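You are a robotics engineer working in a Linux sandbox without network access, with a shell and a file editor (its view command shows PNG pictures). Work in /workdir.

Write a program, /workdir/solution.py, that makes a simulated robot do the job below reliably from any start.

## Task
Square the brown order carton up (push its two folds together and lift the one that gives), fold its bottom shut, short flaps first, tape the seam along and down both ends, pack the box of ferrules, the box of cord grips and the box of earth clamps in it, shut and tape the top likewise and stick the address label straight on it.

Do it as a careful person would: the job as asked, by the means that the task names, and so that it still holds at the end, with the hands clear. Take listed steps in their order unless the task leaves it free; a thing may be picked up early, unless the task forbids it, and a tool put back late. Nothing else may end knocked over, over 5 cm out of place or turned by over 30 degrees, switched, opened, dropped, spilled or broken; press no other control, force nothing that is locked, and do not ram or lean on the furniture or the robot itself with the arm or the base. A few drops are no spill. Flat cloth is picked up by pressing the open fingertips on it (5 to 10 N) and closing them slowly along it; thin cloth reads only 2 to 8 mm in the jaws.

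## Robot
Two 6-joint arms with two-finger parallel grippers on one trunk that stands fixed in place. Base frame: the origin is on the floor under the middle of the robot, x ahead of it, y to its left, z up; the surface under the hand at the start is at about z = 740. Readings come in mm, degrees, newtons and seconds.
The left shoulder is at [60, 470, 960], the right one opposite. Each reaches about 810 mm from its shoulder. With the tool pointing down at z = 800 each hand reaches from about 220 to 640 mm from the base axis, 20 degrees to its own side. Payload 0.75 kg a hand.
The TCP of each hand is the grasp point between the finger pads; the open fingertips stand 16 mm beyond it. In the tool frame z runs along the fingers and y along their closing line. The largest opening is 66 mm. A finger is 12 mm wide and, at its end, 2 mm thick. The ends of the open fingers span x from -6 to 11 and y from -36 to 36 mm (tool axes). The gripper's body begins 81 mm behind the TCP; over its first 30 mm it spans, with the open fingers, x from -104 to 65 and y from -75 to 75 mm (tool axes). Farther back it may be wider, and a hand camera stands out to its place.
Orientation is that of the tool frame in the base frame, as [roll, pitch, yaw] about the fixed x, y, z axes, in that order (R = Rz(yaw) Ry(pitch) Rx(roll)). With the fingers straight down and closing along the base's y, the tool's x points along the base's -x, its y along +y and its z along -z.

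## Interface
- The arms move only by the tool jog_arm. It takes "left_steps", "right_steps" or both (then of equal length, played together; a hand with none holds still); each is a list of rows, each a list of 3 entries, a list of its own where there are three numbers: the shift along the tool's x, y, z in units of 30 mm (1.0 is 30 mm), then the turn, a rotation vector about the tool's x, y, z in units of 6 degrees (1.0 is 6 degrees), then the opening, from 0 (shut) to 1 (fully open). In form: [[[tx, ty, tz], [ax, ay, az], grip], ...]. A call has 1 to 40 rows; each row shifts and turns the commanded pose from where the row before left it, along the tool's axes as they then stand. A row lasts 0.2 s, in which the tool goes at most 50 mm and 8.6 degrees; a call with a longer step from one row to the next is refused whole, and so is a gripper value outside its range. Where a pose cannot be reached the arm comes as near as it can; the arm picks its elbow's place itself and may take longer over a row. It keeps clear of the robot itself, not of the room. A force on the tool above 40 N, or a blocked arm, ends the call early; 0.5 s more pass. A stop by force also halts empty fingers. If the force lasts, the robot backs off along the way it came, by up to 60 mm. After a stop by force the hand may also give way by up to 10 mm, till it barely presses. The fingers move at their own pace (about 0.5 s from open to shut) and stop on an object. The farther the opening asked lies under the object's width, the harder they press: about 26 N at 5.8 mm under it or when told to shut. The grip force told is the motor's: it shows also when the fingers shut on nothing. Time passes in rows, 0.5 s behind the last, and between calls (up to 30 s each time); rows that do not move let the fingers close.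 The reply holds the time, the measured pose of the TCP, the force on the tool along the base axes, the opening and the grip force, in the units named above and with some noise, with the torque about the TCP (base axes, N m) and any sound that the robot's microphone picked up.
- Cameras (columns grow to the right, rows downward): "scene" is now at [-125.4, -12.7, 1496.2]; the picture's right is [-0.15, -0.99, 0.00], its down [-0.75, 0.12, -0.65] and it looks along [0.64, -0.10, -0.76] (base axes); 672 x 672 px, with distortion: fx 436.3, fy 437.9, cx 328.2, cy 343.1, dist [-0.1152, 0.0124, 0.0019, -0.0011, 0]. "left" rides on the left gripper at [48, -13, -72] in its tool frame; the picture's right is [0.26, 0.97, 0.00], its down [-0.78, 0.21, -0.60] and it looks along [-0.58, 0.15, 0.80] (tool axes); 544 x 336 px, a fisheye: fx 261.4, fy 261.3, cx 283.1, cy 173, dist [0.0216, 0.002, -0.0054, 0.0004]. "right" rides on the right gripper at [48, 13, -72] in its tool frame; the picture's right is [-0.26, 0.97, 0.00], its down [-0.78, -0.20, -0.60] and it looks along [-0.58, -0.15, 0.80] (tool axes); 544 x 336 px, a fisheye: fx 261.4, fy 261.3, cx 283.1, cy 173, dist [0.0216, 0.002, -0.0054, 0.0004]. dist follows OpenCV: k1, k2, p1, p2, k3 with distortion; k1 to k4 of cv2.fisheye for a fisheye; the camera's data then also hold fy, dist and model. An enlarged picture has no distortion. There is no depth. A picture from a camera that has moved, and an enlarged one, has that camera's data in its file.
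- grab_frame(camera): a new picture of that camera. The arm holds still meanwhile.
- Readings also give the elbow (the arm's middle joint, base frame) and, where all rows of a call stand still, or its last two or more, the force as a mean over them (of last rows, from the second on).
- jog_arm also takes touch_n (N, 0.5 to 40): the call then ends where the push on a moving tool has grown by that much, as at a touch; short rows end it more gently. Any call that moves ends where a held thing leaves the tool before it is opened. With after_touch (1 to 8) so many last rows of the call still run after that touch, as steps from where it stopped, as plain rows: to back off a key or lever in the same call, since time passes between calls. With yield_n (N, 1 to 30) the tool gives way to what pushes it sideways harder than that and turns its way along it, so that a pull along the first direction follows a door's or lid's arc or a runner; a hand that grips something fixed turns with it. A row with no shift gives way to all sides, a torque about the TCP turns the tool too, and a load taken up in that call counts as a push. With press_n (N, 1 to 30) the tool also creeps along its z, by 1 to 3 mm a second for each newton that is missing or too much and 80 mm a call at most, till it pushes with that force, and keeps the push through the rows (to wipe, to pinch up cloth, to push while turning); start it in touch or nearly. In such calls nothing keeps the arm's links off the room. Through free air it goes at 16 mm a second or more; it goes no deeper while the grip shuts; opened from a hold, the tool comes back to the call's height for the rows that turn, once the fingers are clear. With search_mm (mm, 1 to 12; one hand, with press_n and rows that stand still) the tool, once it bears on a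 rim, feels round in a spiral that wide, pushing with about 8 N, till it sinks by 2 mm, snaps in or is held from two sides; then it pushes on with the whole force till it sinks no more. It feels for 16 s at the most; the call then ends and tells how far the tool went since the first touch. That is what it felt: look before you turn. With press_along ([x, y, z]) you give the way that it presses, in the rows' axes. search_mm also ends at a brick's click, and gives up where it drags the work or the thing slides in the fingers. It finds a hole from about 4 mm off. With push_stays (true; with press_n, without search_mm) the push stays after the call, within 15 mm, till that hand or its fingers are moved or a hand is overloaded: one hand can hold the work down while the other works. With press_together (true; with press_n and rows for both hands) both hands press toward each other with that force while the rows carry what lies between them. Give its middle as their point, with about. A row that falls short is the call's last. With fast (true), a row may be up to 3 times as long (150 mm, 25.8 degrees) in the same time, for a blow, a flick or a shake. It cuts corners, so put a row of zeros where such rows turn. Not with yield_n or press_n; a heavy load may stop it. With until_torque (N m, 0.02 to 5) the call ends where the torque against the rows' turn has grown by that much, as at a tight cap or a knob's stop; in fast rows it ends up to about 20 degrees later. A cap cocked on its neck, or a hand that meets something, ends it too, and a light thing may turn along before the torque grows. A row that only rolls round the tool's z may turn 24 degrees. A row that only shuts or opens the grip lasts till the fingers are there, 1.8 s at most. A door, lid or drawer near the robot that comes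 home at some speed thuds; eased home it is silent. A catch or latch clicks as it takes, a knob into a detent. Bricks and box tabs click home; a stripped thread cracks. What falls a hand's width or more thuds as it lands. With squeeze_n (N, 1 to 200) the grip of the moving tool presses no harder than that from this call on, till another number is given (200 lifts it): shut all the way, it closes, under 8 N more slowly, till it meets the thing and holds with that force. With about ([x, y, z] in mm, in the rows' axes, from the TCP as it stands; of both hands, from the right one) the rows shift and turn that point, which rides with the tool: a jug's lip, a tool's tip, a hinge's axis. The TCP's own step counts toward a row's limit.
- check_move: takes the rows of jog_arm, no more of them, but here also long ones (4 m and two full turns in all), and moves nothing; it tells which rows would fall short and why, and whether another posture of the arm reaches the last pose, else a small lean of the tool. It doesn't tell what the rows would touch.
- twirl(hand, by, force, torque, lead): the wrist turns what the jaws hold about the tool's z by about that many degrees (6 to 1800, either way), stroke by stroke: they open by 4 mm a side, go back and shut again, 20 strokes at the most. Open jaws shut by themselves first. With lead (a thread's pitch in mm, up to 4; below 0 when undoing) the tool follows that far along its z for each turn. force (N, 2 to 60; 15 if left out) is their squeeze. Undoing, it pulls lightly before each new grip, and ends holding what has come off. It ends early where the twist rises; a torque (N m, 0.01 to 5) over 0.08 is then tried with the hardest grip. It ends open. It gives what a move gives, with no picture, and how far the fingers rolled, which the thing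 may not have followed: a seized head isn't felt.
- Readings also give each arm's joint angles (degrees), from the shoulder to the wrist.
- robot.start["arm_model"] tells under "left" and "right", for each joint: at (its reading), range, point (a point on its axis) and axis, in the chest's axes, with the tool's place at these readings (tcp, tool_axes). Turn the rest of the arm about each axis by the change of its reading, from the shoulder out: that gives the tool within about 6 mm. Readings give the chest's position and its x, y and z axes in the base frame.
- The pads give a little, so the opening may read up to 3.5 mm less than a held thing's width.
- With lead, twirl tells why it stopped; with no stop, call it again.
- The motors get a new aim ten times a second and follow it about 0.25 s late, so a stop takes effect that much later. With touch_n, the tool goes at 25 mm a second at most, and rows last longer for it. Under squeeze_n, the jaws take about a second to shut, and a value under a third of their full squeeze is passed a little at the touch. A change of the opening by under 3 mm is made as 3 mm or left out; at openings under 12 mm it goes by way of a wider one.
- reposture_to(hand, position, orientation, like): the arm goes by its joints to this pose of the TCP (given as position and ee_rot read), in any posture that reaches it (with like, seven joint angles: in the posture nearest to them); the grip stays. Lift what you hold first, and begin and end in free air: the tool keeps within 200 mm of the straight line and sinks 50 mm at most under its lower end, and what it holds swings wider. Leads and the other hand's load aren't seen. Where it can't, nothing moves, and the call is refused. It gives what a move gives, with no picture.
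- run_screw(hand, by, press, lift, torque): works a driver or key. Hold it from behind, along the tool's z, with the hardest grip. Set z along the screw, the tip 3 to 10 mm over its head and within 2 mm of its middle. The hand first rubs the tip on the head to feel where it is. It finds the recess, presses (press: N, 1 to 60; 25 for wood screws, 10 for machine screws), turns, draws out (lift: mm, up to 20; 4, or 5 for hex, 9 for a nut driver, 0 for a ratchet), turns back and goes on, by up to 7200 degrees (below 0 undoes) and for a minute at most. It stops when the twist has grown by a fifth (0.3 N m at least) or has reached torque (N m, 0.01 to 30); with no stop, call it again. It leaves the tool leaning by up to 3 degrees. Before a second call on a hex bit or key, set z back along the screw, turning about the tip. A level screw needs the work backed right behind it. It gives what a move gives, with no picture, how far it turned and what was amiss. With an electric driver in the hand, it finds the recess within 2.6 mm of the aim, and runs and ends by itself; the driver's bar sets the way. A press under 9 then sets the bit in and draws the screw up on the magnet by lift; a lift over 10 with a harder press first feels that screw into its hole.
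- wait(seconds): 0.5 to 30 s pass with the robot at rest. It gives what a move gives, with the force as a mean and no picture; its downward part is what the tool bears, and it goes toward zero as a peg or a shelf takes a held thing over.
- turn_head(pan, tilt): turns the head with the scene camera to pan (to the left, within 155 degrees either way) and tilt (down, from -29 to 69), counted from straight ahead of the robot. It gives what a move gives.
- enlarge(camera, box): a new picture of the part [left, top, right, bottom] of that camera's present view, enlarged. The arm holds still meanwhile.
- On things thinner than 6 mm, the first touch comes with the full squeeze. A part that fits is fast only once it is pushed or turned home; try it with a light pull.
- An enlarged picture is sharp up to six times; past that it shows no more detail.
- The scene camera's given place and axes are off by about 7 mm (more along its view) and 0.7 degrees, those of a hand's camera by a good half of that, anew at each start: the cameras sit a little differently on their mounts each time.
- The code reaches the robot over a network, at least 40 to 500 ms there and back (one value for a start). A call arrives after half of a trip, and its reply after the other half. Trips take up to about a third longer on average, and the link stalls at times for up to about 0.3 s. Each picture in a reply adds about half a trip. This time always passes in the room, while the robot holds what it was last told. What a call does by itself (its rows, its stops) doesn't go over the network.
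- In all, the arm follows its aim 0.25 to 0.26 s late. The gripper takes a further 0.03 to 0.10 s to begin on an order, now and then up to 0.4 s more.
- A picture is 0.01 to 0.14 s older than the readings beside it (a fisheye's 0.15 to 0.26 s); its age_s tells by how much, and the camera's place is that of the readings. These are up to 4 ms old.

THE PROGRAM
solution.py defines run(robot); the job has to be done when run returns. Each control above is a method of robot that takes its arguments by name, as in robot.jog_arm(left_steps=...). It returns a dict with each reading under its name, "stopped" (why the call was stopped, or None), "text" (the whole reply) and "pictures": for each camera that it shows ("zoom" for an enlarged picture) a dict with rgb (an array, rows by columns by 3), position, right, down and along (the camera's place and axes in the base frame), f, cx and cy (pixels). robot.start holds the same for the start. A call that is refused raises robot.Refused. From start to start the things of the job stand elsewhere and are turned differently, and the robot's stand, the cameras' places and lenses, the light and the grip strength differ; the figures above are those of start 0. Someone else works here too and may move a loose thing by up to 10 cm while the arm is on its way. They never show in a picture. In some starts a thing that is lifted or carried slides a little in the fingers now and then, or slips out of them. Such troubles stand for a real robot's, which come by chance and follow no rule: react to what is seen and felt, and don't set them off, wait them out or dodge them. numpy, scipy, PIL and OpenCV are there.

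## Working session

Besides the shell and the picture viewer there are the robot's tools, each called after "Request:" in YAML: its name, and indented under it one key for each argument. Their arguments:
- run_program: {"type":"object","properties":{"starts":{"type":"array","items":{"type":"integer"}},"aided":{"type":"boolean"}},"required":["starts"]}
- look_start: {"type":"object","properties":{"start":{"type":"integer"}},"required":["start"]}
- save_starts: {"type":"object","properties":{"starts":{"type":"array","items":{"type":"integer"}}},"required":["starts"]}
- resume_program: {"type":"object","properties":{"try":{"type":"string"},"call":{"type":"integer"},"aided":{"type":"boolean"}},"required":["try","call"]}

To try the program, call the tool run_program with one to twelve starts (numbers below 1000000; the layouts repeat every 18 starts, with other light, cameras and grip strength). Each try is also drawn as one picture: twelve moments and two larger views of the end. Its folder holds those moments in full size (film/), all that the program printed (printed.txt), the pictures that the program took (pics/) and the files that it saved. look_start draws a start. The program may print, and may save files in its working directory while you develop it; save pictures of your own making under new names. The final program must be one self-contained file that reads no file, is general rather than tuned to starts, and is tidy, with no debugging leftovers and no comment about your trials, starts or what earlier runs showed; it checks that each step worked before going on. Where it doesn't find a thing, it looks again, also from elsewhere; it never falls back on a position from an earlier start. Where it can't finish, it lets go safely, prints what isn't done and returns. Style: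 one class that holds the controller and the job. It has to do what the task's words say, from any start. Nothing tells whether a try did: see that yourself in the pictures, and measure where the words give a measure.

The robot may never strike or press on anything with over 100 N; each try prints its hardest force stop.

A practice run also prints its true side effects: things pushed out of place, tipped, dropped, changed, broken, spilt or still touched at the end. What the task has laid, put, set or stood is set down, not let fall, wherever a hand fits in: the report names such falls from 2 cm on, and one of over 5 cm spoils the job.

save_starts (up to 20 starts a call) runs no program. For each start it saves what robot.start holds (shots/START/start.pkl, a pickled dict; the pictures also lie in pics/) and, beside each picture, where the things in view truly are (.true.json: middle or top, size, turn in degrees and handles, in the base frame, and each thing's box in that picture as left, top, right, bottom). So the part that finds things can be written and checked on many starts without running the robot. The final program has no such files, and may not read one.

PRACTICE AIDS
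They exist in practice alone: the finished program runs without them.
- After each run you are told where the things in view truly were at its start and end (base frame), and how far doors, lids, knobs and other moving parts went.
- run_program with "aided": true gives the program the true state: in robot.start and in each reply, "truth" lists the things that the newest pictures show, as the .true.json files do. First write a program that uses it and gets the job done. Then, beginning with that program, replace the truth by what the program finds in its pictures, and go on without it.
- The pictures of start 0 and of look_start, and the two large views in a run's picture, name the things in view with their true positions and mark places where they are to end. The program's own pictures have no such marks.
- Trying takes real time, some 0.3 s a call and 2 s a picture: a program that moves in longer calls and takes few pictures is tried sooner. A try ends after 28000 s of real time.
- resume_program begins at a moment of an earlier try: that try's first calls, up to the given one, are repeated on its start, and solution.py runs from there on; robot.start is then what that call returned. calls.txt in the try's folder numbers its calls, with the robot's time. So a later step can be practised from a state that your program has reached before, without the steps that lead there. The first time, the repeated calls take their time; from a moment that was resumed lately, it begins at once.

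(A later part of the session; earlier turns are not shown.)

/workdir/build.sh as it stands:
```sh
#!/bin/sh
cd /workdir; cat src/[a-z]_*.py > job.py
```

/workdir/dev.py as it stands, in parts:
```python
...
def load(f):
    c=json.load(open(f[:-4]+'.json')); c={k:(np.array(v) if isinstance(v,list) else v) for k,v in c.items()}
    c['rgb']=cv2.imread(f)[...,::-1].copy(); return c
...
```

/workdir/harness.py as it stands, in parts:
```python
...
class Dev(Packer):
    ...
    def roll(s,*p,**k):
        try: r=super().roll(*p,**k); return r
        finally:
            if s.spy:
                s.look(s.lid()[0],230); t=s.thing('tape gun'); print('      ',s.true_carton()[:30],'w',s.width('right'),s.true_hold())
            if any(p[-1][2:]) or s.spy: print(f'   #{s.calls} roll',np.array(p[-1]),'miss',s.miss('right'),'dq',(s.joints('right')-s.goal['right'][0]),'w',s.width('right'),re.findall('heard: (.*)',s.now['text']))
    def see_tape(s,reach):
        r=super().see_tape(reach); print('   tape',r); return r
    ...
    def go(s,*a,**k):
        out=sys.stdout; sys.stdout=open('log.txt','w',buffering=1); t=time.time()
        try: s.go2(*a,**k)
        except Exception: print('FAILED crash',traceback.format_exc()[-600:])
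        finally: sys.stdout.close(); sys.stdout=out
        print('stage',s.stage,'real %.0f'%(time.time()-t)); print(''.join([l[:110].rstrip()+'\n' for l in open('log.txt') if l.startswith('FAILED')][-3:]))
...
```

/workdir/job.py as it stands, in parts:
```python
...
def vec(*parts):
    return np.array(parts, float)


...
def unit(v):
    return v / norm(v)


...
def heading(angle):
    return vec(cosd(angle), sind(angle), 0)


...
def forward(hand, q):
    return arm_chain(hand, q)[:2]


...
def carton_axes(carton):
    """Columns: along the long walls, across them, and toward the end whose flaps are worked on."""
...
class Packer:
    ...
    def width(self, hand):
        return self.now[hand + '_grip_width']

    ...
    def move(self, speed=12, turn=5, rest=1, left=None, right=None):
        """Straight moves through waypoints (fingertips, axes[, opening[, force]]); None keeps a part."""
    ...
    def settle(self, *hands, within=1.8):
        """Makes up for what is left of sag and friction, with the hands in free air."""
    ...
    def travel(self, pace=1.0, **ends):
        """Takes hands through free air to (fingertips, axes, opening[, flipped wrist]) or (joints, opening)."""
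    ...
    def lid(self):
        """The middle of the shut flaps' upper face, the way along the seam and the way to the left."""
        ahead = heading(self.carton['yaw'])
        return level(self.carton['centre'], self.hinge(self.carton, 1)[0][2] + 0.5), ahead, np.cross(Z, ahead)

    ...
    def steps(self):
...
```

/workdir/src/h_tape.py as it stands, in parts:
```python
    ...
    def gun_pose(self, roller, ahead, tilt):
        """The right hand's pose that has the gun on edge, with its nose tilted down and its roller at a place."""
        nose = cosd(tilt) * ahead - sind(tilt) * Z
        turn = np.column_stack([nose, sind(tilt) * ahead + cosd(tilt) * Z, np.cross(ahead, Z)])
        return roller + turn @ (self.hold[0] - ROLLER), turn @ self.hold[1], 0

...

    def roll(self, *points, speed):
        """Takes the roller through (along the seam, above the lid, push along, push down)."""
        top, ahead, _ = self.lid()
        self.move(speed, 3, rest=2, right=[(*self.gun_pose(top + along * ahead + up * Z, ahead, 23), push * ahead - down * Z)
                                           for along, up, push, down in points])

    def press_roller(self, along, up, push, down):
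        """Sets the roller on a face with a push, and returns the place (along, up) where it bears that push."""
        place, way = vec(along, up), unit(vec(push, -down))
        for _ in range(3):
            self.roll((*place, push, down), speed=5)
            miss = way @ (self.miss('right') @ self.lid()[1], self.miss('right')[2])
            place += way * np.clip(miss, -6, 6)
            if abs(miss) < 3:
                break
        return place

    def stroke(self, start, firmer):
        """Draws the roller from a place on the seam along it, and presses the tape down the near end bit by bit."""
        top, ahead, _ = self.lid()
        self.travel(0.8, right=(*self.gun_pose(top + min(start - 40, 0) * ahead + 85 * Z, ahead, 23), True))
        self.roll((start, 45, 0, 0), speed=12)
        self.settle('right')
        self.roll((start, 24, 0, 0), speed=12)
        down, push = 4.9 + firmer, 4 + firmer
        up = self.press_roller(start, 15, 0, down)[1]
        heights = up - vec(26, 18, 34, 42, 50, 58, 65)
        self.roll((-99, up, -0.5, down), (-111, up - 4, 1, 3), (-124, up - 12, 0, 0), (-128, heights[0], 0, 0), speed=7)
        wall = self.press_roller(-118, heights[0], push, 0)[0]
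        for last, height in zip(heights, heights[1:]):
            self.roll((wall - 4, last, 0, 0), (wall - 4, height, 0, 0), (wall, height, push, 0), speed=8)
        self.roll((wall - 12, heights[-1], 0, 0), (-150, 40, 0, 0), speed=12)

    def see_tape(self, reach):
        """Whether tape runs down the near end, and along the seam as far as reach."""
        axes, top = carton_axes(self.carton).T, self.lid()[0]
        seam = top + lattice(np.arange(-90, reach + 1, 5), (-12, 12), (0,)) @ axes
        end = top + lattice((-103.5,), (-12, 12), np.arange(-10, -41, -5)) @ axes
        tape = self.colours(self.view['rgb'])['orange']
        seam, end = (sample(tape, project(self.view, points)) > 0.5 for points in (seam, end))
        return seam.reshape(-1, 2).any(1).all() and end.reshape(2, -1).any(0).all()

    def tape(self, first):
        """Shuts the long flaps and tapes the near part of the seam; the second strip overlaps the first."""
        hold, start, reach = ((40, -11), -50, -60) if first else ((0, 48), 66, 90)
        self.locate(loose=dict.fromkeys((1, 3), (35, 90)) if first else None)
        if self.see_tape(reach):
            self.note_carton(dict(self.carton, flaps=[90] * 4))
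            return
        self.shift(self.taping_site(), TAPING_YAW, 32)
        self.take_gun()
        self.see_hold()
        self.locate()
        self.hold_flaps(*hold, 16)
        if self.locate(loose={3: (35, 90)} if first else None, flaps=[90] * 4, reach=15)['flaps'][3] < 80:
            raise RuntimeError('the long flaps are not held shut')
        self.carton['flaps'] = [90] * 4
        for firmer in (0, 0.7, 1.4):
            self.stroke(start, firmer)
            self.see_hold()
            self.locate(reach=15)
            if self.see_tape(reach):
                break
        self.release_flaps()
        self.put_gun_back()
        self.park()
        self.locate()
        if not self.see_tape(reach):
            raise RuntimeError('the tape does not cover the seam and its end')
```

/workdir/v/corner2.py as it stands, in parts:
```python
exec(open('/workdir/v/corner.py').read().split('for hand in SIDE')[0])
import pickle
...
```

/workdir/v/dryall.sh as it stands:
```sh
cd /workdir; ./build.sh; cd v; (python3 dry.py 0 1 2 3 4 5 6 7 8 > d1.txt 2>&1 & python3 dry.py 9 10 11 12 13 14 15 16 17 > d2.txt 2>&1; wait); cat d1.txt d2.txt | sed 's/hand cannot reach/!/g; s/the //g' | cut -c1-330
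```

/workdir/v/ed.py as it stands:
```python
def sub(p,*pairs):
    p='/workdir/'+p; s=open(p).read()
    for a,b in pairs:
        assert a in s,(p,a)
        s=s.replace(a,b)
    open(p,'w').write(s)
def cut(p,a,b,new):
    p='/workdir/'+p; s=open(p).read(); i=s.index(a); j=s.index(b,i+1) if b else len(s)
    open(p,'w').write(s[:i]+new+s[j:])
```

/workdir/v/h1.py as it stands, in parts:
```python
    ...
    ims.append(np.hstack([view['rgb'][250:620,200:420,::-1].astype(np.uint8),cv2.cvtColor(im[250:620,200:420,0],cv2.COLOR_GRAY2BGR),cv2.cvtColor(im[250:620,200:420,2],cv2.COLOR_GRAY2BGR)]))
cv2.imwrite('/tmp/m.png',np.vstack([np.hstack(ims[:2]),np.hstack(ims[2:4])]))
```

```bash
cd /workdir; grep -n "legs\|hold\|tape" runs/094_start30/log.txt | sed -n '/#19[0-9]/,$p' | sed 's/  */ /g' | cut -c1-150 | head -32; ls runs/094_start30/fit0[23]*
```

```text
72: #190 hold [-40.5 -17. -11.5] 42.0 w 21.6 0.7225471957885836 true tip [-41. -18.8 -9.5] lean 41.7 roller err [ 0.8 0.2 -0.1]
73: #191 legs [ 373.1 -162. ] yaw -16.7 ang 88 [90 54 90 45] q0.46 f0.65 | err [ 1.1 -2.3] -1.7 z866 tilt 90 th 87.2 bB42 fB53 lB90 rB89
74: #195 legs [ 373.9 -159.4] yaw -16.1 ang 87 [90 90 90 90] q0.47 f0.68 | err [ 1.8 -1.7] -1.1 z866 tilt 90 th 87.2 bB90 fB89 fT7 lB90 rB90
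102: #216 hold [-41.5 -17. -11.5] 36.4 w 21.6 0.7363340692683864 true tip [-40.8 -17.8 -10.8] lean 35.7 roller err [-3.1 -1.4 1.5]
103: #217 legs [ 373.9 -166.5] yaw -16.4 ang 86 [90 90 90 90] q0.40 f0.71 | err [ 2.7 -2.8] -1.4 z866 tilt 90 th 87.3 bB90 fB90 lB91 rB92
104: tape True
105: #228 legs [ 372. -166.] yaw -16.6 ang 88 [90 90 90 90] q0.46 f0.71 | err [ 0.8 -2.3] -1.6 z866 tilt 90 th 87.3 bB90 fB90 lB90 rB92
106: tape True
108: #230 legs [ 372.4 -166. ] yaw -16.4 ang 87 [90 90 90 90] q0.46 f0.71 | err [ 1.2 -2.3] -1.4 z866 tilt 90 th 87.3 bB90 fB90 lB90 rB92
110: #233 legs [ 372.4 -166. ] yaw -16.2 ang 88 [90 90 90 90] q0.43 f0.69 | err [ 1.2 -2.3] -1.2 z866 tilt 90 th 87.3 bB90 fB90 lB90 rB92
115: #240 legs [ 370.9 -167.1] yaw -91.1 ang 88 [90 90 90 90] q0.52 f0.77 | err [ 2.9 -3.5] -1.1 z866 tilt 90 th 87.2 bB90 fB90 lB90 rB90
117: #243 legs [ 370.9 -167.1] yaw -91.4 ang 88 [90 90 90 90] q0.48 f0.74 | err [ 2.9 -3.5] -1.4 z866 tilt 90 th 87.2 bB90 fB90 lB90 rB90
123: #251 legs [ 362.4 -165.1] yaw -186.8 ang 88 [90 90 90 90] q0.35 f0.61 | err [ 15.5 140.8] -180.8 z866 tilt 90 th 87.2 bB90 fB90 lB90 rB90
125: #253 legs [ 362.4 -165.6] yaw -6.2 ang 87 [90 90 90 90] q0.37 f0.61 | err [ 15.5 140.3] -0.2 z866 tilt 90 th 87.2 bB90 fB90 lB90 rB90
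126: tape False
127: #254 legs [ 362.4 -165.6] yaw -6.4 ang 87 [90 90 90 90] q0.37 f0.61 | err [ 15.5 140.3] -0.4 z866 tilt 90 th 87.2 bB90 fB90 lB90 rB90
128: #265 hold [-39. -17. -16.5] 39.0 w 21.9 0.7116037298656721 true tip [-38.4 -18.5 -14.8] lean 39.0 roller err [ 0.8 -0.5 0.9]
129: #266 legs [ 362.4 -165.6] yaw -6.2 ang 87 [90 90 90 90] q0.36 f0.61 | err [ 15.5 140.3] -0.2 z866 tilt 90 th 87.2 bB90 fB90 lB90 rB90
130: #270 legs [ 362. -165.8] yaw -6.3 ang 88 [90 90 90 90] q0.33 f0.60 | err [ 15.1 140.2] -0.3 z866 tilt 90 th 87.2 bB90 fB90 lB90 rB90
155: #289 hold [-42. -17. -16.] 39.0 w 21.9 0.7184392017004932 true tip [-41.8 -17.6 -14.7] lean 38.7 roller err [-1.7 0.7 0.6]
156: #290 legs [ 362.8 -164.6] yaw -6.3 ang 88 [90 90 90 90] q0.29 f0.64 | err [ 16. 140.3] -0.3 z866 tilt 90 th 87.3 bB90 fB90 lB90 rB90
157: tape False
188: #313 hold [-43.5 -17. -16. ] 37.5 w 22.1 0.7457335580217489 true tip [-42.9 -18. -15. ] lean 36.4 roller err [-7.9 0.1 2. ]
189: #314 legs [ 363.1 -165.9] yaw -6.8 ang 88 [90 90 90 90] q0.28 f0.64 | err [ 14.1 139.1] -1.8 z866 tilt 90 th 87.3 bB90 fB90 lB90 rB90
190: tape False
220: #336 hold [-48.5 -17. -17. ] 32.6 w 21.6 0.7221507784111217 true tip [-48.2 -19.5 -15.7] lean 32.1 roller err [-1.5 0.3 1. ]
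221: #337 legs [ 364. -165.6] yaw -6.4 ang 88 [90 90 90 90] q0.29 f0.65 | err [ 14. 139.4] -1.4 z866 tilt 90 th 87.3 bB90 fB90 lB90 rB90
222: tape False
223: #348 legs [ 363.8 -164.6] yaw -5.9 ang 87 [90 90 90 90] q0.32 f0.64 | err [ 13.7 140.4] -0.9 z866 tilt 90 th 87.3 bB90 fB90 lB90 rB90
224: tape False
225:FAILED #348 the tape does not cover the seam and its end [('tape', 1342)]
228: #349 legs [ 363.8 -164.6] yaw -5.9 ang 87 [90 90 90 90] q0.32 f0.64 | err [ 13.7 140.4] -0.9 z866 tilt 90 th 87.3 bB90 fB90 lB90 rB90
runs/094_start30/fit0216.jpg
runs/094_start30/fit0217.jpg
runs/094_start30/fit0228.jpg
runs/094_start30/fit0230.jpg
runs/094_start30/fit0233.jpg
runs/094_start30/fit0240.jpg
runs/094_start30/fit0243.jpg
runs/094_start30/fit0251.jpg
runs/094_start30/fit0253.jpg
runs/094_start30/fit0254.jpg
runs/094_start30/fit0265.jpg
runs/094_start30/fit0266.jpg
runs/094_start30/fit0270.jpg
runs/094_start30/fit0289.jpg
runs/094_start30/fit0290.jpg
runs/094_start30/fit0313.jpg
runs/094_start30/fit0314.jpg
runs/094_start30/fit0336.jpg
runs/094_start30/fit0337.jpg
runs/094_start30/fit0348.jpg
runs/094_start30/fit0349.jpg
runs/094_start30/fit0350.jpg
runs/094_start30/fit0363.jpg
runs/094_start30/fit0364.jpg
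runs/094_start30/fit0368.jpg
runs/094_start30/fit0389.jpg
runs/094_start30/fit0390.jpg
```

```bash
cd /workdir; python3 - <<'E'
import cv2,numpy as np
fs=['094_start30/fit0228','094_start30/fit0253','094_start30/fit0348','094_start23/fit0253','094_start23/fit0315']
import glob
fs.append(sorted(glob.glob('runs/094_start23/fit037*'))[0][5:-4])
ims=[]
for f in fs:
    im=cv2.imread(f'runs/{f}.jpg'); h,w=im.shape[:2]; im=im[int(.15*h):int(.85*h),int(.2*w):int(.8*w)]
    im=cv2.resize(im,(400,466)); cv2.putText(im,f[9:],(3,14),0,.5,(0,255,255),1); ims.append(im)
cv2.imwrite('/tmp/m.png',np.vstack([np.hstack(ims[:3]),np.hstack(ims[3:])]))
E
```

```text
(no output)
```

View /tmp/m.png

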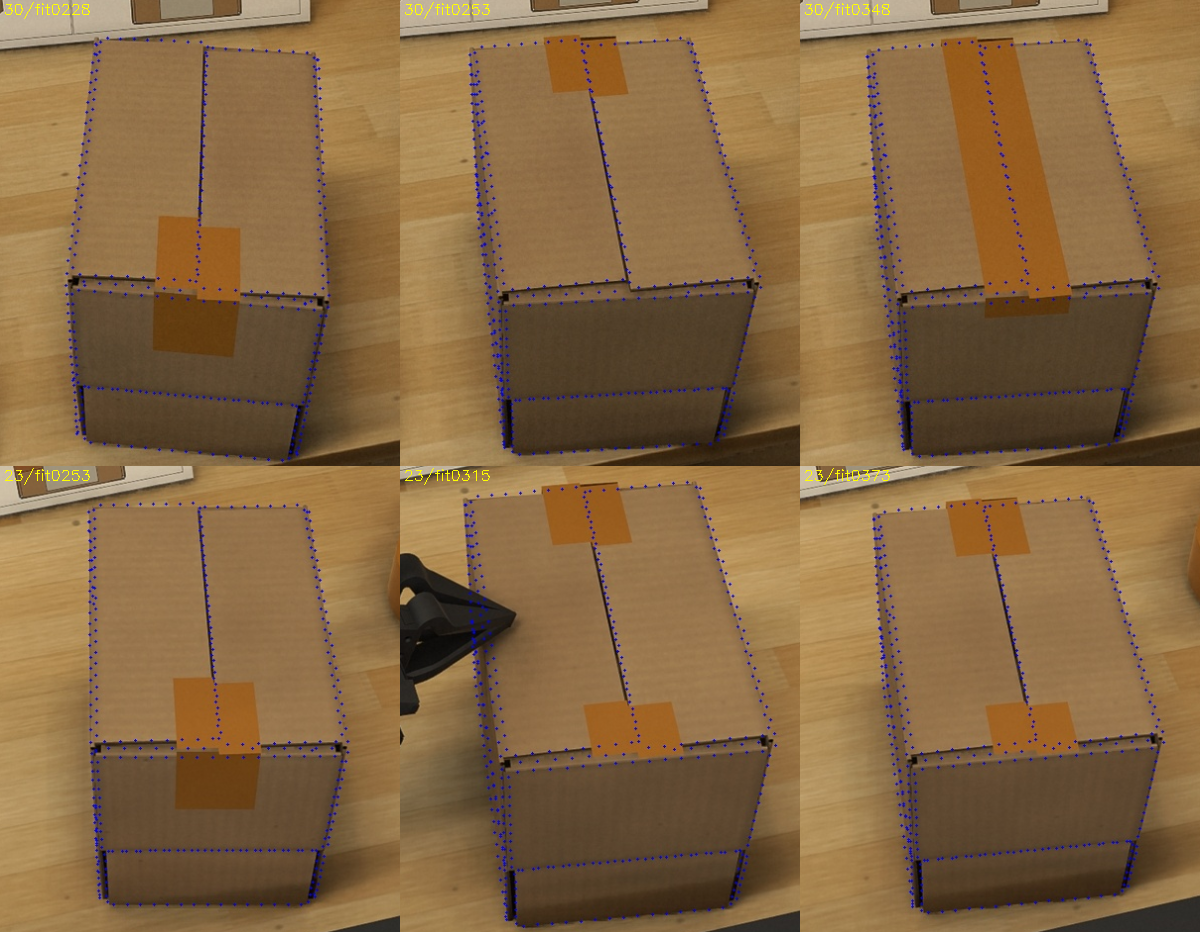

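```bash
cd /workdir; cat > /tmp/e6.py <<'E'
import sys; sys.path.insert(0,'/workdir/v')
from ed import *
cut('src/h_tape.py',"    def roll(self","    def see_tape(self",'''    def roll(self, *points, speed):
        """Takes the roller through (place, push), both from the middle of the lid in the carton's axes.

        Beyond the near end the gun stands square to that wall.
        """
        top, axes = self.lid()[0], carton_axes(self.carton)
        skews = [(self.carton['angle'] - 91) * (place[0] < -100 and place[2] < 0) for place, _ in points]
        self.move(speed, 3, rest=2, right=[(*self.gun_pose(top + axes @ place, heading(self.carton['yaw'] + skew), 23), axes @ push)
                                           for (place, push), skew in zip(points, skews)])
        return self.miss('right') @ axes

    def press_roller(self, place, push):
        """Sets the roller on a face, and returns the place where it bears a push."""
        for _ in range(3):
            miss = self.roll((place, push), speed=5) @ unit(push)
            place = place + unit(push) * np.clip(miss, -6, 6)
            if abs(miss) < 3:
                break
        return place

    def stroke(self, start, aside):
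        """Draws the roller from a place on the seam along it, and presses the tape down the near end bit by bit."""
        top, ahead, _ = self.lid()
        free, down, push = np.zeros(3), -5 * Z, 4 * X
        self.travel(0.8, right=(*self.gun_pose(top + min(start - 40, 0) * ahead + 85 * Z, ahead, 23), True))
        self.roll((vec(start, aside, 45), free), speed=12)
        self.settle('right')
        self.roll((vec(start, aside, 24), free), speed=12)
        up = self.press_roller(vec(start, aside + 1.5, 15), down)[2]
        self.roll((vec(-99, aside + 1.5, up), down - 0.5 * X), (vec(-111, aside + 1.5, up - 4), X - 3 * Z),
                  (vec(-124, aside, up - 12), free), (vec(-128, aside, up - 26), free), speed=7)
        place = self.press_roller(vec(-117, aside + 2, up - 26), push)
        for height in up - vec(18, 26, 34, 42, 50, 58, 65):
            off = place[1] + self.miss('right') @ self.lid()[2] - aside
            last, place = place, vec(place[0], place[1] - 0.8 * off, height)
            self.roll((last - 6 * X, free), (place - 6 * X, free), (place, push), speed=8)
        self.roll((place - 12 * X, free), (vec(-150, 0, 40), free), speed=12)

''')
sub('src/h_tape.py',("for firmer in (0, 0.7, 1.4):\n            self.stroke(start, firmer)","for aside in (2, 9, -6):\n            self.stroke(start, aside)"))
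cut('harness.py',"            if any(p[-1][2:])","    def see_tape",'''            if any(p[-1][1]) or s.spy: print(f'   #{s.calls} roll',np.r_[p[-1][0][[0,2]],p[-1][1][0],-p[-1][1][2]],'miss',s.miss('right')@carton_axes(s.carton)+p[-1][0][1]*Y,'w',s.width('right'),re.findall('heard: (.*)',s.now['text']))
''')
E
python3 /tmp/e6.py; sh v/dryall.sh | grep -v '^(\|^None' | grep -o "^[0-9]* \| [0-9]*:r:[a-z3]*=[-0-9]*\|FAIL[^]]*" | tr '\n' ' '; cat > solution.py <<'E'
import sys; sys.path.insert(0,'/workdir')
from harness import *
def run(robot):
    d=Dev(robot); d.spy=True; d.go(upto=6,tries=1)
E
grep "done" runs/094_start30/log.txt runs/094_start23/log.txt | cut -c1-100 | grep round
```

```text
0  1  2  3  4  5  6  7  8  9  10  11  12  13   1:r:roll=-1  4:r:plat=-1  6:r:plat=-1  12:r:plat=-1  14:r:plat=-1 14  15  16  17  runs/094_start30/log.txt:== turning it round done: call 252 t=607
runs/094_start23/log.txt:== turning it round done: call 276 t=636
```

```bash
cd /workdir; ./lg 094_start26 "turning it over done" 60 170 | grep -v "put_in\|^ #[0-9]* [LR] \|wedge" | head -32;  ./lg 094_start29 "folding its bottom done" 12 170; cat src/k_label.py
```

```text
== turning it over done: call 346 t=778
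 #347 upright [ 340.8 -104.1] yaw 1.4 ang 91 [0 0 0 0] q0.40 f0.72 | err [ -2.7 140.9] 0.4 z799 tilt 91 th None fT7
 #348 upright [ 340.8 -104.4] yaw 1.6 ang 91 [0 0 0 0] q0.39 f0.72 | err [ -2.7 140.5] 0.6 z799 tilt 91 th None fT7
 #352 upright [ 340.8 -104.4] yaw 1.6 ang 91 [0 0 0 0] q0.40 f0.72 | err [ -0. 140.6] 0.6 z799 tilt 91 th 88.8 bB90 fB89 fT7 rB90
 #366 upright [343.1 -40. ] yaw 0.6 ang 92 [0 0 0 0] q0.46 f0.81 | err [ -2.3 141. ] -0.4 z799 tilt 91 th None fT7
 #367 ferrules q0.94 [351. 164.4] (array([ 2. , -2.6]), -1)
 #369 ferrules q0.73 [351. 163.9] (array([ 2. , -3.1]), -1)
 in left 48.6 (array([-45.2, -3.5, 29. ]), 90.0, 1)
== packing the ferrules done: call 387 t=860
 #388 upright [342.8 -40.4] yaw 1.1 ang 91 [0 0 0 0] q0.42 f0.82 | err [ -1.4 139.6] 0.1 z797 tilt 89 th None fT8
 #389 cord grips q0.94 [442.5 169.9] (array([ 1.5, -3.1]), -1)
 #391 cord grips q0.90 [442.5 169.9] (array([ 1.5, -3.1]), -1)
FAILED #396 the box of cord grips was missed [('pack', 1568), ('take_box', 1525)]
 #399 upright [342.8 -39.6] yaw 0.5 ang 91 [0 0 0 0] q0.42 f0.82 | err [ -1.4 140.3] -0.5 z797 tilt 89 th None fT8
 #400 cord grips q0.11 [444.5 183.4] (array([77.5, 14.4]), 4)
 #401 cord grips q0.94 [369.5 166.9] (array([ 2.5, -2.1]), -1)
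 #403 cord grips q0.91 [369. 166.9] (array([ 2. , -2.1]), -1)
 in left 53.7 (array([-14.8, -7.2, 29. ]), -88.0, 4)
== packing the cord grips done: call 423 t=928
 #424 upright [341.6 -38.1] yaw 0.8 ang 91 [0 0 0 0] q0.39 f0.75 | err [ -1.5 139.8] -0.2 z797 tilt 89 th None fT8
 #425 earth clamps q0.90 [534. 175.4] (array([ 1. , -2.6]), -1)
 #427 earth clamps q0.70 [534.5 175.9] (array([ 1.5, -2.1]), -1)
 in left 47.5 (array([44.4, -1.5, 28. ]), -88.0, 1)
== folding its bottom done: call 191 t=440
 #192 legs [ 377.2 -153.2] yaw -10.4 ang 90 [90 53 90 42] q0.54 f0.80 | err [ 2.1 -8.6] -0.4 th 88.9 bB38 fB53 lB88 rB87
 tape False
 #193 legs [ 377.2 -153.2] yaw -10.4 ang 90 [90 53 90 42] q0.54 f0.80 | err [ 2.1 -8.6] -0.4 th 88.9 bB38 fB53 lB88 rB87
 #204 hold [-34. -17. -9.] 42.0 w 21.8 0.7270503488693865 true tip [-33.5 -15. -1.4] lean 42.5 roller err [5.8 8.1 0.2]
 #205 legs [ 377.2 -153.2] yaw -10.4 ang 90 [90 53 90 42] q0.55 f0.79 | err [ 2.1 -8.6] -0.4 th 88.9 bB38 fB53 lB88 rB87
 #209 legs [ 374.1 -127.4] yaw -11.2 ang 90 [90 90 90 42] q0.46 f0.76 | err [-0.2 -6.7] -1.2 z862 tilt 88 th 89.0 bB38 fB91 lB100 rB96
FAILED #209 the long flaps are not held shut [('tape', 1329)]
 #209 L [ 408.7 -170.2 920.4] err [-5.8 1.1 -8.1] [ 0.9 -0.7 -0.8] w 0.0 23.5 q [53 51 56 71 33 95]
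 #209 R [ 422.6 -329.5 1093.9] err [ 1.8 -0. 7.2] [ 0.1 -1. -0.2] w 21.8 33.1 q [ 1 -17 114 46 58 103]
 #223 legs [ 370. -133.9] yaw -10.9 ang 89 [90 53 90 39] q0.58 f0.78 | err [ 0.9 -8.2] -0.9 th 88.8 bB38 fB53 lB88 rB87
 tape False

    # ------------------------------------------------------------------ the label

    def see_label(self):
        for radius in (150, 280):
            label = self.find_label([self.look(self.label['centre'], radius)])
            if label:
                self.label = label
                self.mark_obstacles()
                return label
        raise RuntimeError('the label is not to be seen')

    def see_over_lid(self, up):
        """The label where it is on the lid or at a height above it, or None."""
        top, _, _ = self.lid()
        grid = top + up * Z + lattice(np.arange(-110, 110), np.arange(-90, 110), (0,)).reshape(220, 200, 3)
        white = self.colours(self.plan_view([self.look(top, 170)], grid))['white']
        for patch in self.blobs(white, grid, 2500, bridge=7):
            middle, yaw, length, width = self.rectangle(patch)
            if 70 < length < 115 and 50 < width < 80:
                return {'centre': middle, 'yaw': yaw}
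        return None

    def label_grasp(self, label, turn, tilt, back=0, up=0):
        """The left fingertips on the near left corner of a label, one above it and one below."""
        along = heading(label['yaw'] + turn)
        tip = label['centre'] - 36 * heading(label['yaw']) + 16 * heading(label['yaw'] + 90) - back * along + up * Z
        return tip, frame(cosd(tilt) * along - sind(tilt) * Z, np.cross(Z, along))

    def take_label(self, spot):
        """Peels the label off its feeder, and returns how the hand is turned against it."""
        def clear(label, turn, tilt, ways, ignore):
            return self.best_posture('left', [(turn, [(*self.label_grasp(label, turn, tilt, *way), 24) for way in ways])], ignore)

        def plan(label):
            grasp[:] = next(((turn, tilt) for tilt in (25, 32) for turn in (-35, -45, -25, -55, -15, -65, -5)
                             if clear(label, turn, tilt, ((0, 0), (50, 10)), ('feeder',))
                             and clear(spot, turn, 14, ((0, 7), (0, 80), (30, 10)), ('carton',))), ())
            if not grasp:
                raise RuntimeError('the label is out of reach')
            return {'left': (*self.label_grasp(label, *grasp, 50, 10), 24)}

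        grasp = []
        label = self.approach(self.see_label, plan)
        tip, axes = self.label_grasp(label, *grasp)
        self.move(8, left=(tip, axes))
        self.grip('left', 0, 4)
        self.holding['left'] = ('label', tip, axes)
        self.move(10, left=[(tip + up * Z - back * heading(label['yaw']), axes) for back, up in ((10, 15), (60, 60), (70, 130))])
        self.carried['left'] = (lattice((-14, 86), (-48, 16), (0, -45)) @ spin(label['yaw'] * Z).T) @ axes
        return grasp[0]

    def dab_pose(self, spot, along, across, up):
        """The right hand's open fingertips over a label, 56 apart along it."""
        left = heading(spot['yaw'] + 90)
        return (spot['centre'] + along * heading(spot['yaw']) + across * left + up * Z,
                frame(-cosd(15) * Z + sind(15) * left, -left), 54)

    def lay_label(self, spot):
        """Lays the label down with the left hand, and pins it with the right one while the left lets go."""
        turn = self.take_label(spot)
        self.travel(left=(*self.label_grasp(spot, turn, 14, up=80), 0))
        self.move(6, rest=2, left=self.label_grasp(spot, turn, 14, up=55))
        self.settle('left')
        if not self.see_over_lid(48):
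            self.empty('left')
            raise RuntimeError('the label was missed')
        self.move(5, rest=2, left=self.label_grasp(spot, turn, 14, up=7))
        self.travel(right=(*self.dab_pose(spot, 26, -6, 50)[:2], 30))
        self.settle('right')
        self.move(8, right=self.dab_pose(spot, 26, -6, 9)[:2])
        self.move(3, rest=2, right=(*self.dab_pose(spot, 26, -6, 1)[:2], 30, -4 * Z))
        self.grip('left', 12)
        self.empty('left')
        self.move(6, left=[self.label_grasp(spot, turn, 14, back, up) for back, up in ((30, 10), (40, 65))])
        self.move(8, right=self.dab_pose(spot, 26, -6, 50)[:2])
        self.park()

    def stick_label(self):
        self.locate()
        top, _, left = self.lid()
        label = self.see_over_lid(0)
        if not label:
            self.lay_label({'centre': top + 33 * left, 'yaw': self.carton['yaw']})
            label = self.see_over_lid(0)
        if not label:
            raise RuntimeError('the label is not on the carton')
        self.travel(right=self.dab_pose(label, 13, 0, 45))
        self.settle('right')
        for along, across in itertools.product((13, -13), (0, -21, 21)):
            over = self.dab_pose(label, along, across, 12)
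            self.move(8, right=over)
            self.move(4, rest=2, right=(*self.dab_pose(label, along, across, 1), -4.5 * Z))
            self.move(6, rest=0, right=over)
        self.move(12, right=self.dab_pose(label, -13, 21, 60))
        self.park()
        self.locate()
        label = self.see_over_lid(0)
        if not label or abs(wrap(label['yaw'] - self.carton['yaw'], 180)) > 8:
            raise RuntimeError('the label is not straight on the carton')
```

```bash
cd /workdir; ls runs | grep 092; grep -n "left the tool\|thud\|FAILED\|hold \[" runs/092_start8/log.txt runs/092_start8/printed.txt 2>/dev/null | cut -c1-200 | head -20; echo; grep -l "thud" runs/*/log.txt runs/*/printed.txt 2>/dev/null | tr '\n' ' '
```

```text
092_start0
092_start1
092_start11
092_start12
092_start16
092_start2
092_start3
092_start4
092_start5
092_start7
092_start8
092_start9
runs/092_start8/log.txt:38:FAILED #135 a short flap stands too high [('fold_flaps', 1128)]
runs/092_start8/log.txt:57:   ! #154 stopped in row 8 (right hand): the held thing left the tool
runs/092_start8/log.txt:81:   #194 hold [-45.5 -20.  -12. ] 44.5 w 21.7 0.7604665946168542 true tip [-35.2 -14.   -8.4] lean 42.9 roller err [-5.1  0.4  9.6]
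runs/092_start8/log.txt:97:   #214 hold [-43. -20. -13.] 41.9 w 21.8 0.7831984120269554 true tip [-33.4 -14.3  -9.7] lean 40.5 roller err [-10.1   5.1   9.8]
runs/092_start8/log.txt:98:   ! #216 heard: thud | stopped in row 8 (right hand): the held thing left the tool
runs/092_start8/log.txt:103:FAILED #229 the tape gun is not to be seen [('tape', 1287), ('take_gun', 1164), ('see_gun', 1161)]
runs/092_start8/log.txt:107:FAILED #232 the tape gun is not to be seen [('tape', 1287), ('take_gun', 1164), ('see_gun', 1161)]
runs/092_start8/printed.txt:2:FAILED #135 a short flap stands too high [('fold_flaps', 1128)]
runs/092_start8/printed.txt:3:FAILED #229 the tape gun is not to be seen [('tape', 1287), ('take_gun', 1164), ('see_gun', 1161)]
runs/092_start8/printed.txt:4:FAILED #232 the tape gun is not to be seen [('tape', 1287), ('take_gun', 1164), ('see_gun', 1161)]

runs/092_start8/log.txt runs/041_start3/printed.txt 
```

```bash
cd /workdir; sed -n '97,104p' runs/092_start8/log.txt | cut -c1-200; sed -n '212,222p' runs/092_start8/calls.txt; ls runs/092_start8/ runs/092_start8/film | head -60 | tr '\n' ' '; ls runs/092_start8/pics | tail -12 | tr '\n' ' '
```

```text
   #214 hold [-43. -20. -13.] 41.9 w 21.8 0.7831984120269554 true tip [-33.4 -14.3  -9.7] lean 40.5 roller err [-10.1   5.1   9.8]
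   ! #216 heard: thud | stopped in row 8 (right hand): the held thing left the tool
   #226 legs [ 353.4 -159.1] yaw -7.9 ang 89 [90 90 90 90] q0.27 f0.58 | err [ 0.7 -2. ] 0.1 z866 tilt 90 th 88.9 bB90 fB90 lB91 rB90
   #226 legs [ 353.8 -159.1] yaw -7.9 ang 89 [90 45 90 45] q0.18 f0.57 | err [ 1.1 -2. ] 0.1 z866 tilt 90 th 88.9 bB90 fB90 lB91 rB90
   tape False
   #227 legs [ 353.  -158.8] yaw -8.1 ang 90 [90 90 90 90] q0.27 f0.57 | err [ 0.4 -1.6] -0.1 z866 tilt 90 th 88.9 bB90 fB90 lB91 rB90
FAILED #229 the tape gun is not to be seen [('tape', 1287), ('take_gun', 1164), ('see_gun', 1161)]
   #229 L [ 295.3  470.2 1053.7] err [-5.8  0.2 -1.7] [0.3 0.1 0.2] w 66.0 0.0 q [  0 -23 111   0  92   0]
212 495.9 s reposture_to
213 503.1 s jog_arm
214 503.3 s enlarge
215 504.3 s reposture_to
216 507.1 s jog_arm
217 511.9 s jog_arm
218 512.9 s jog_arm
219 513.9 s jog_arm
220 516.0 s jog_arm
221 517.2 s jog_arm
222 519.0 s jog_arm
runs/092_start8/: calls.txt film film.png fit0010.jpg fit0061.jpg fit0063.jpg fit0065.jpg fit0069.jpg fit0070.jpg fit0072.jpg fit0097.jpg fit0099.jpg fit0101.jpg fit0111.jpg fit0113.jpg fit0115.jpg fit0119.jpg fit0121.jpg fit0128.jpg fit0130.jpg fit0135.jpg fit0136.jpg fit0138.jpg fit0143.jpg fit0145.jpg fit0150.jpg fit0152.jpg fit0159.jpg fit0161.jpg fit0167.jpg fit0169.jpg fit0173.jpg fit0175.jpg fit0180.jpg fit0182.jpg fit0194.jpg fit0195.jpg fit0199.jpg fit0214.jpg fit0226.jpg fit0227.jpg fit0230.jpg hold194.pkl hold214.pkl log.txt pics printed.txt solution.py views.pkl  runs/092_start8/film: 00_0s.png 01_24s.png 02_53s.png 03_82s.png 04_117s.png 05_152s.png 06_183s.png 07_229s.png 267_zoom.json 267_zoom.png 268_zoom.json 268_zoom.png 269_zoom.json 269_zoom.png 270_zoom.json 270_zoom.png 271_zoom.json 271_zoom.png 273_zoom.json 273_zoom.png 
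```

View /workdir/runs/092_start8/film.png

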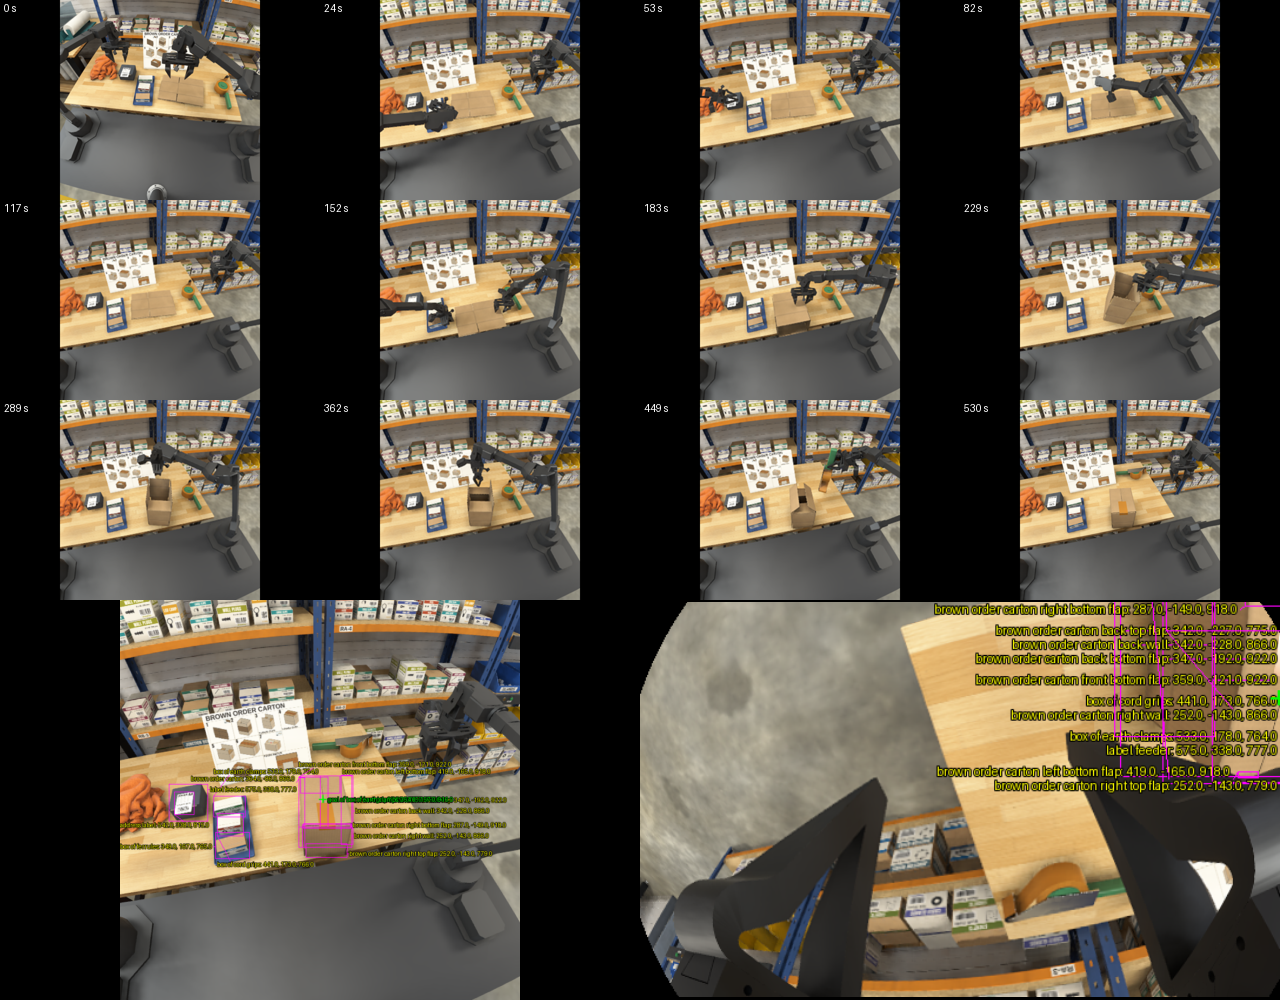

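```bash
cd /workdir/v; cat > guntq.py <<'E'
from dry import *
class D(Dry):
    def play(s,paths,**o):
        if s.holding['right']=='gun' and 'right' in paths and len(paths['right'])>9:
            T=[]
            for q,w,f in paths['right']:
                tip,ax=forward('right',q); c=s.load['right'][0]; t=np.cross(ax@c,-4.5*Z)/1000; T.append(t@ax[:,1])
            st=[f.name for f in traceback.extract_stack() if f.name in('stroke','show_gun','put_gun_back','take_gun')]
            if traceback.extract_stack()[-2].name=='travel': print(st[0],len(T),np.round(np.array(T)[::2]*100).astype(int),paths['right'][-1][0])
        return super().play(paths,**o)
for n in (8,0):
    d=D(n)
    for i,(name,f) in enumerate(d.steps()[1:7]): f()
E
python3 guntq.py
```

```text
show_gun 18 [24 23 22 20 17 15 12 10  8] [ -0. -18. 115.  46.  59. 103.]
stroke 38 [ 7  8  5  3  0 -2 -3 -5 -6 -6 -7 -6 -6 -5 -3 -1  1  3  3] [113. -20. 129.  99. -68.  33.]
show_gun 35 [ 3  3  2 -1 -3 -5 -7 -7 -8 -7 -6 -4 -2  0  3  6  7  8] [ -0. -18. 115.  46.  59. 103.]
put_gun_back 17 [ 9 11 14 17 20 22 23 24 23] [  2.   6. 144.   8. -11.  -6.]
show_gun 18 [24 23 22 20 17 15 12 10  8] [ -0. -18. 115.  46.  59. 103.]
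stroke 33 [ 7  8  5  2  0 -2 -4 -5 -5 -5 -5 -4 -2  0  3  3  3] [ 91. -27. 134.  94. -48.  28.]
show_gun 35 [ 3  3  2 -1 -3 -5 -7 -7 -8 -7 -6 -4 -2  0  3  6  7  8] [ -0. -18. 115.  46.  59. 103.]
put_gun_back 17 [ 9 11 14 17 20 22 23 24 23] [  2.   6. 144.   8. -11.  -6.]
show_gun 32 [24 23 22 21 19 18 16 14 12 11 10  8  8  7  7  8] [  1. -17. 115.  46.  58. 103.]
stroke 37 [ 7  8  5  2  0 -2 -3 -5 -6 -6 -6 -6 -5 -4 -3 -1  2  3  3] [112. -19. 128.  99. -67.  33.]
show_gun 35 [ 3  3  2 -1 -3 -5 -7 -7 -8 -7 -6 -4 -2  0  3  6  7  8] [  1. -17. 115.  46.  58. 103.]
put_gun_back 35 [ 7  7  7  7  8  8  9 11 12 14 16 17 19 20 22 23 23 23] [ -21.   10.  137.  108.   17. -129.]
show_gun 32 [24 23 22 21 19 18 16 14 12 11 10  8  8  7  7  8] [  1. -17. 115.  46.  58. 103.]
stroke 33 [ 7  8  5  2  0 -2 -4 -5 -5 -5 -5 -4 -2  0  3  3  3] [ 91. -26. 134.  94. -48.  29.]
show_gun 35 [ 3  3  2 -1 -3 -5 -7 -7 -8 -7 -6 -4 -2  0  3  6  7  8] [  1. -17. 115.  46.  58. 103.]
put_gun_back 35 [ 7  7  7  7  8  8  9 11 12 14 16 17 19 20 22 23 23 23] [ -21.   10.  137.  108.   17. -129.]
```

```bash
cd /workdir; cat > solution.py <<'E'
import sys; sys.path.insert(0,'/workdir')
from harness import *
def run(robot):
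    d=Dev(robot); d.verbose=('put_in','stick_label','lay_label','take_label','sweep','hold_flaps','take_box'); d.go(tries=3)
E
./build.sh; python3 -c "import harness"
```

```text
(no output)
```

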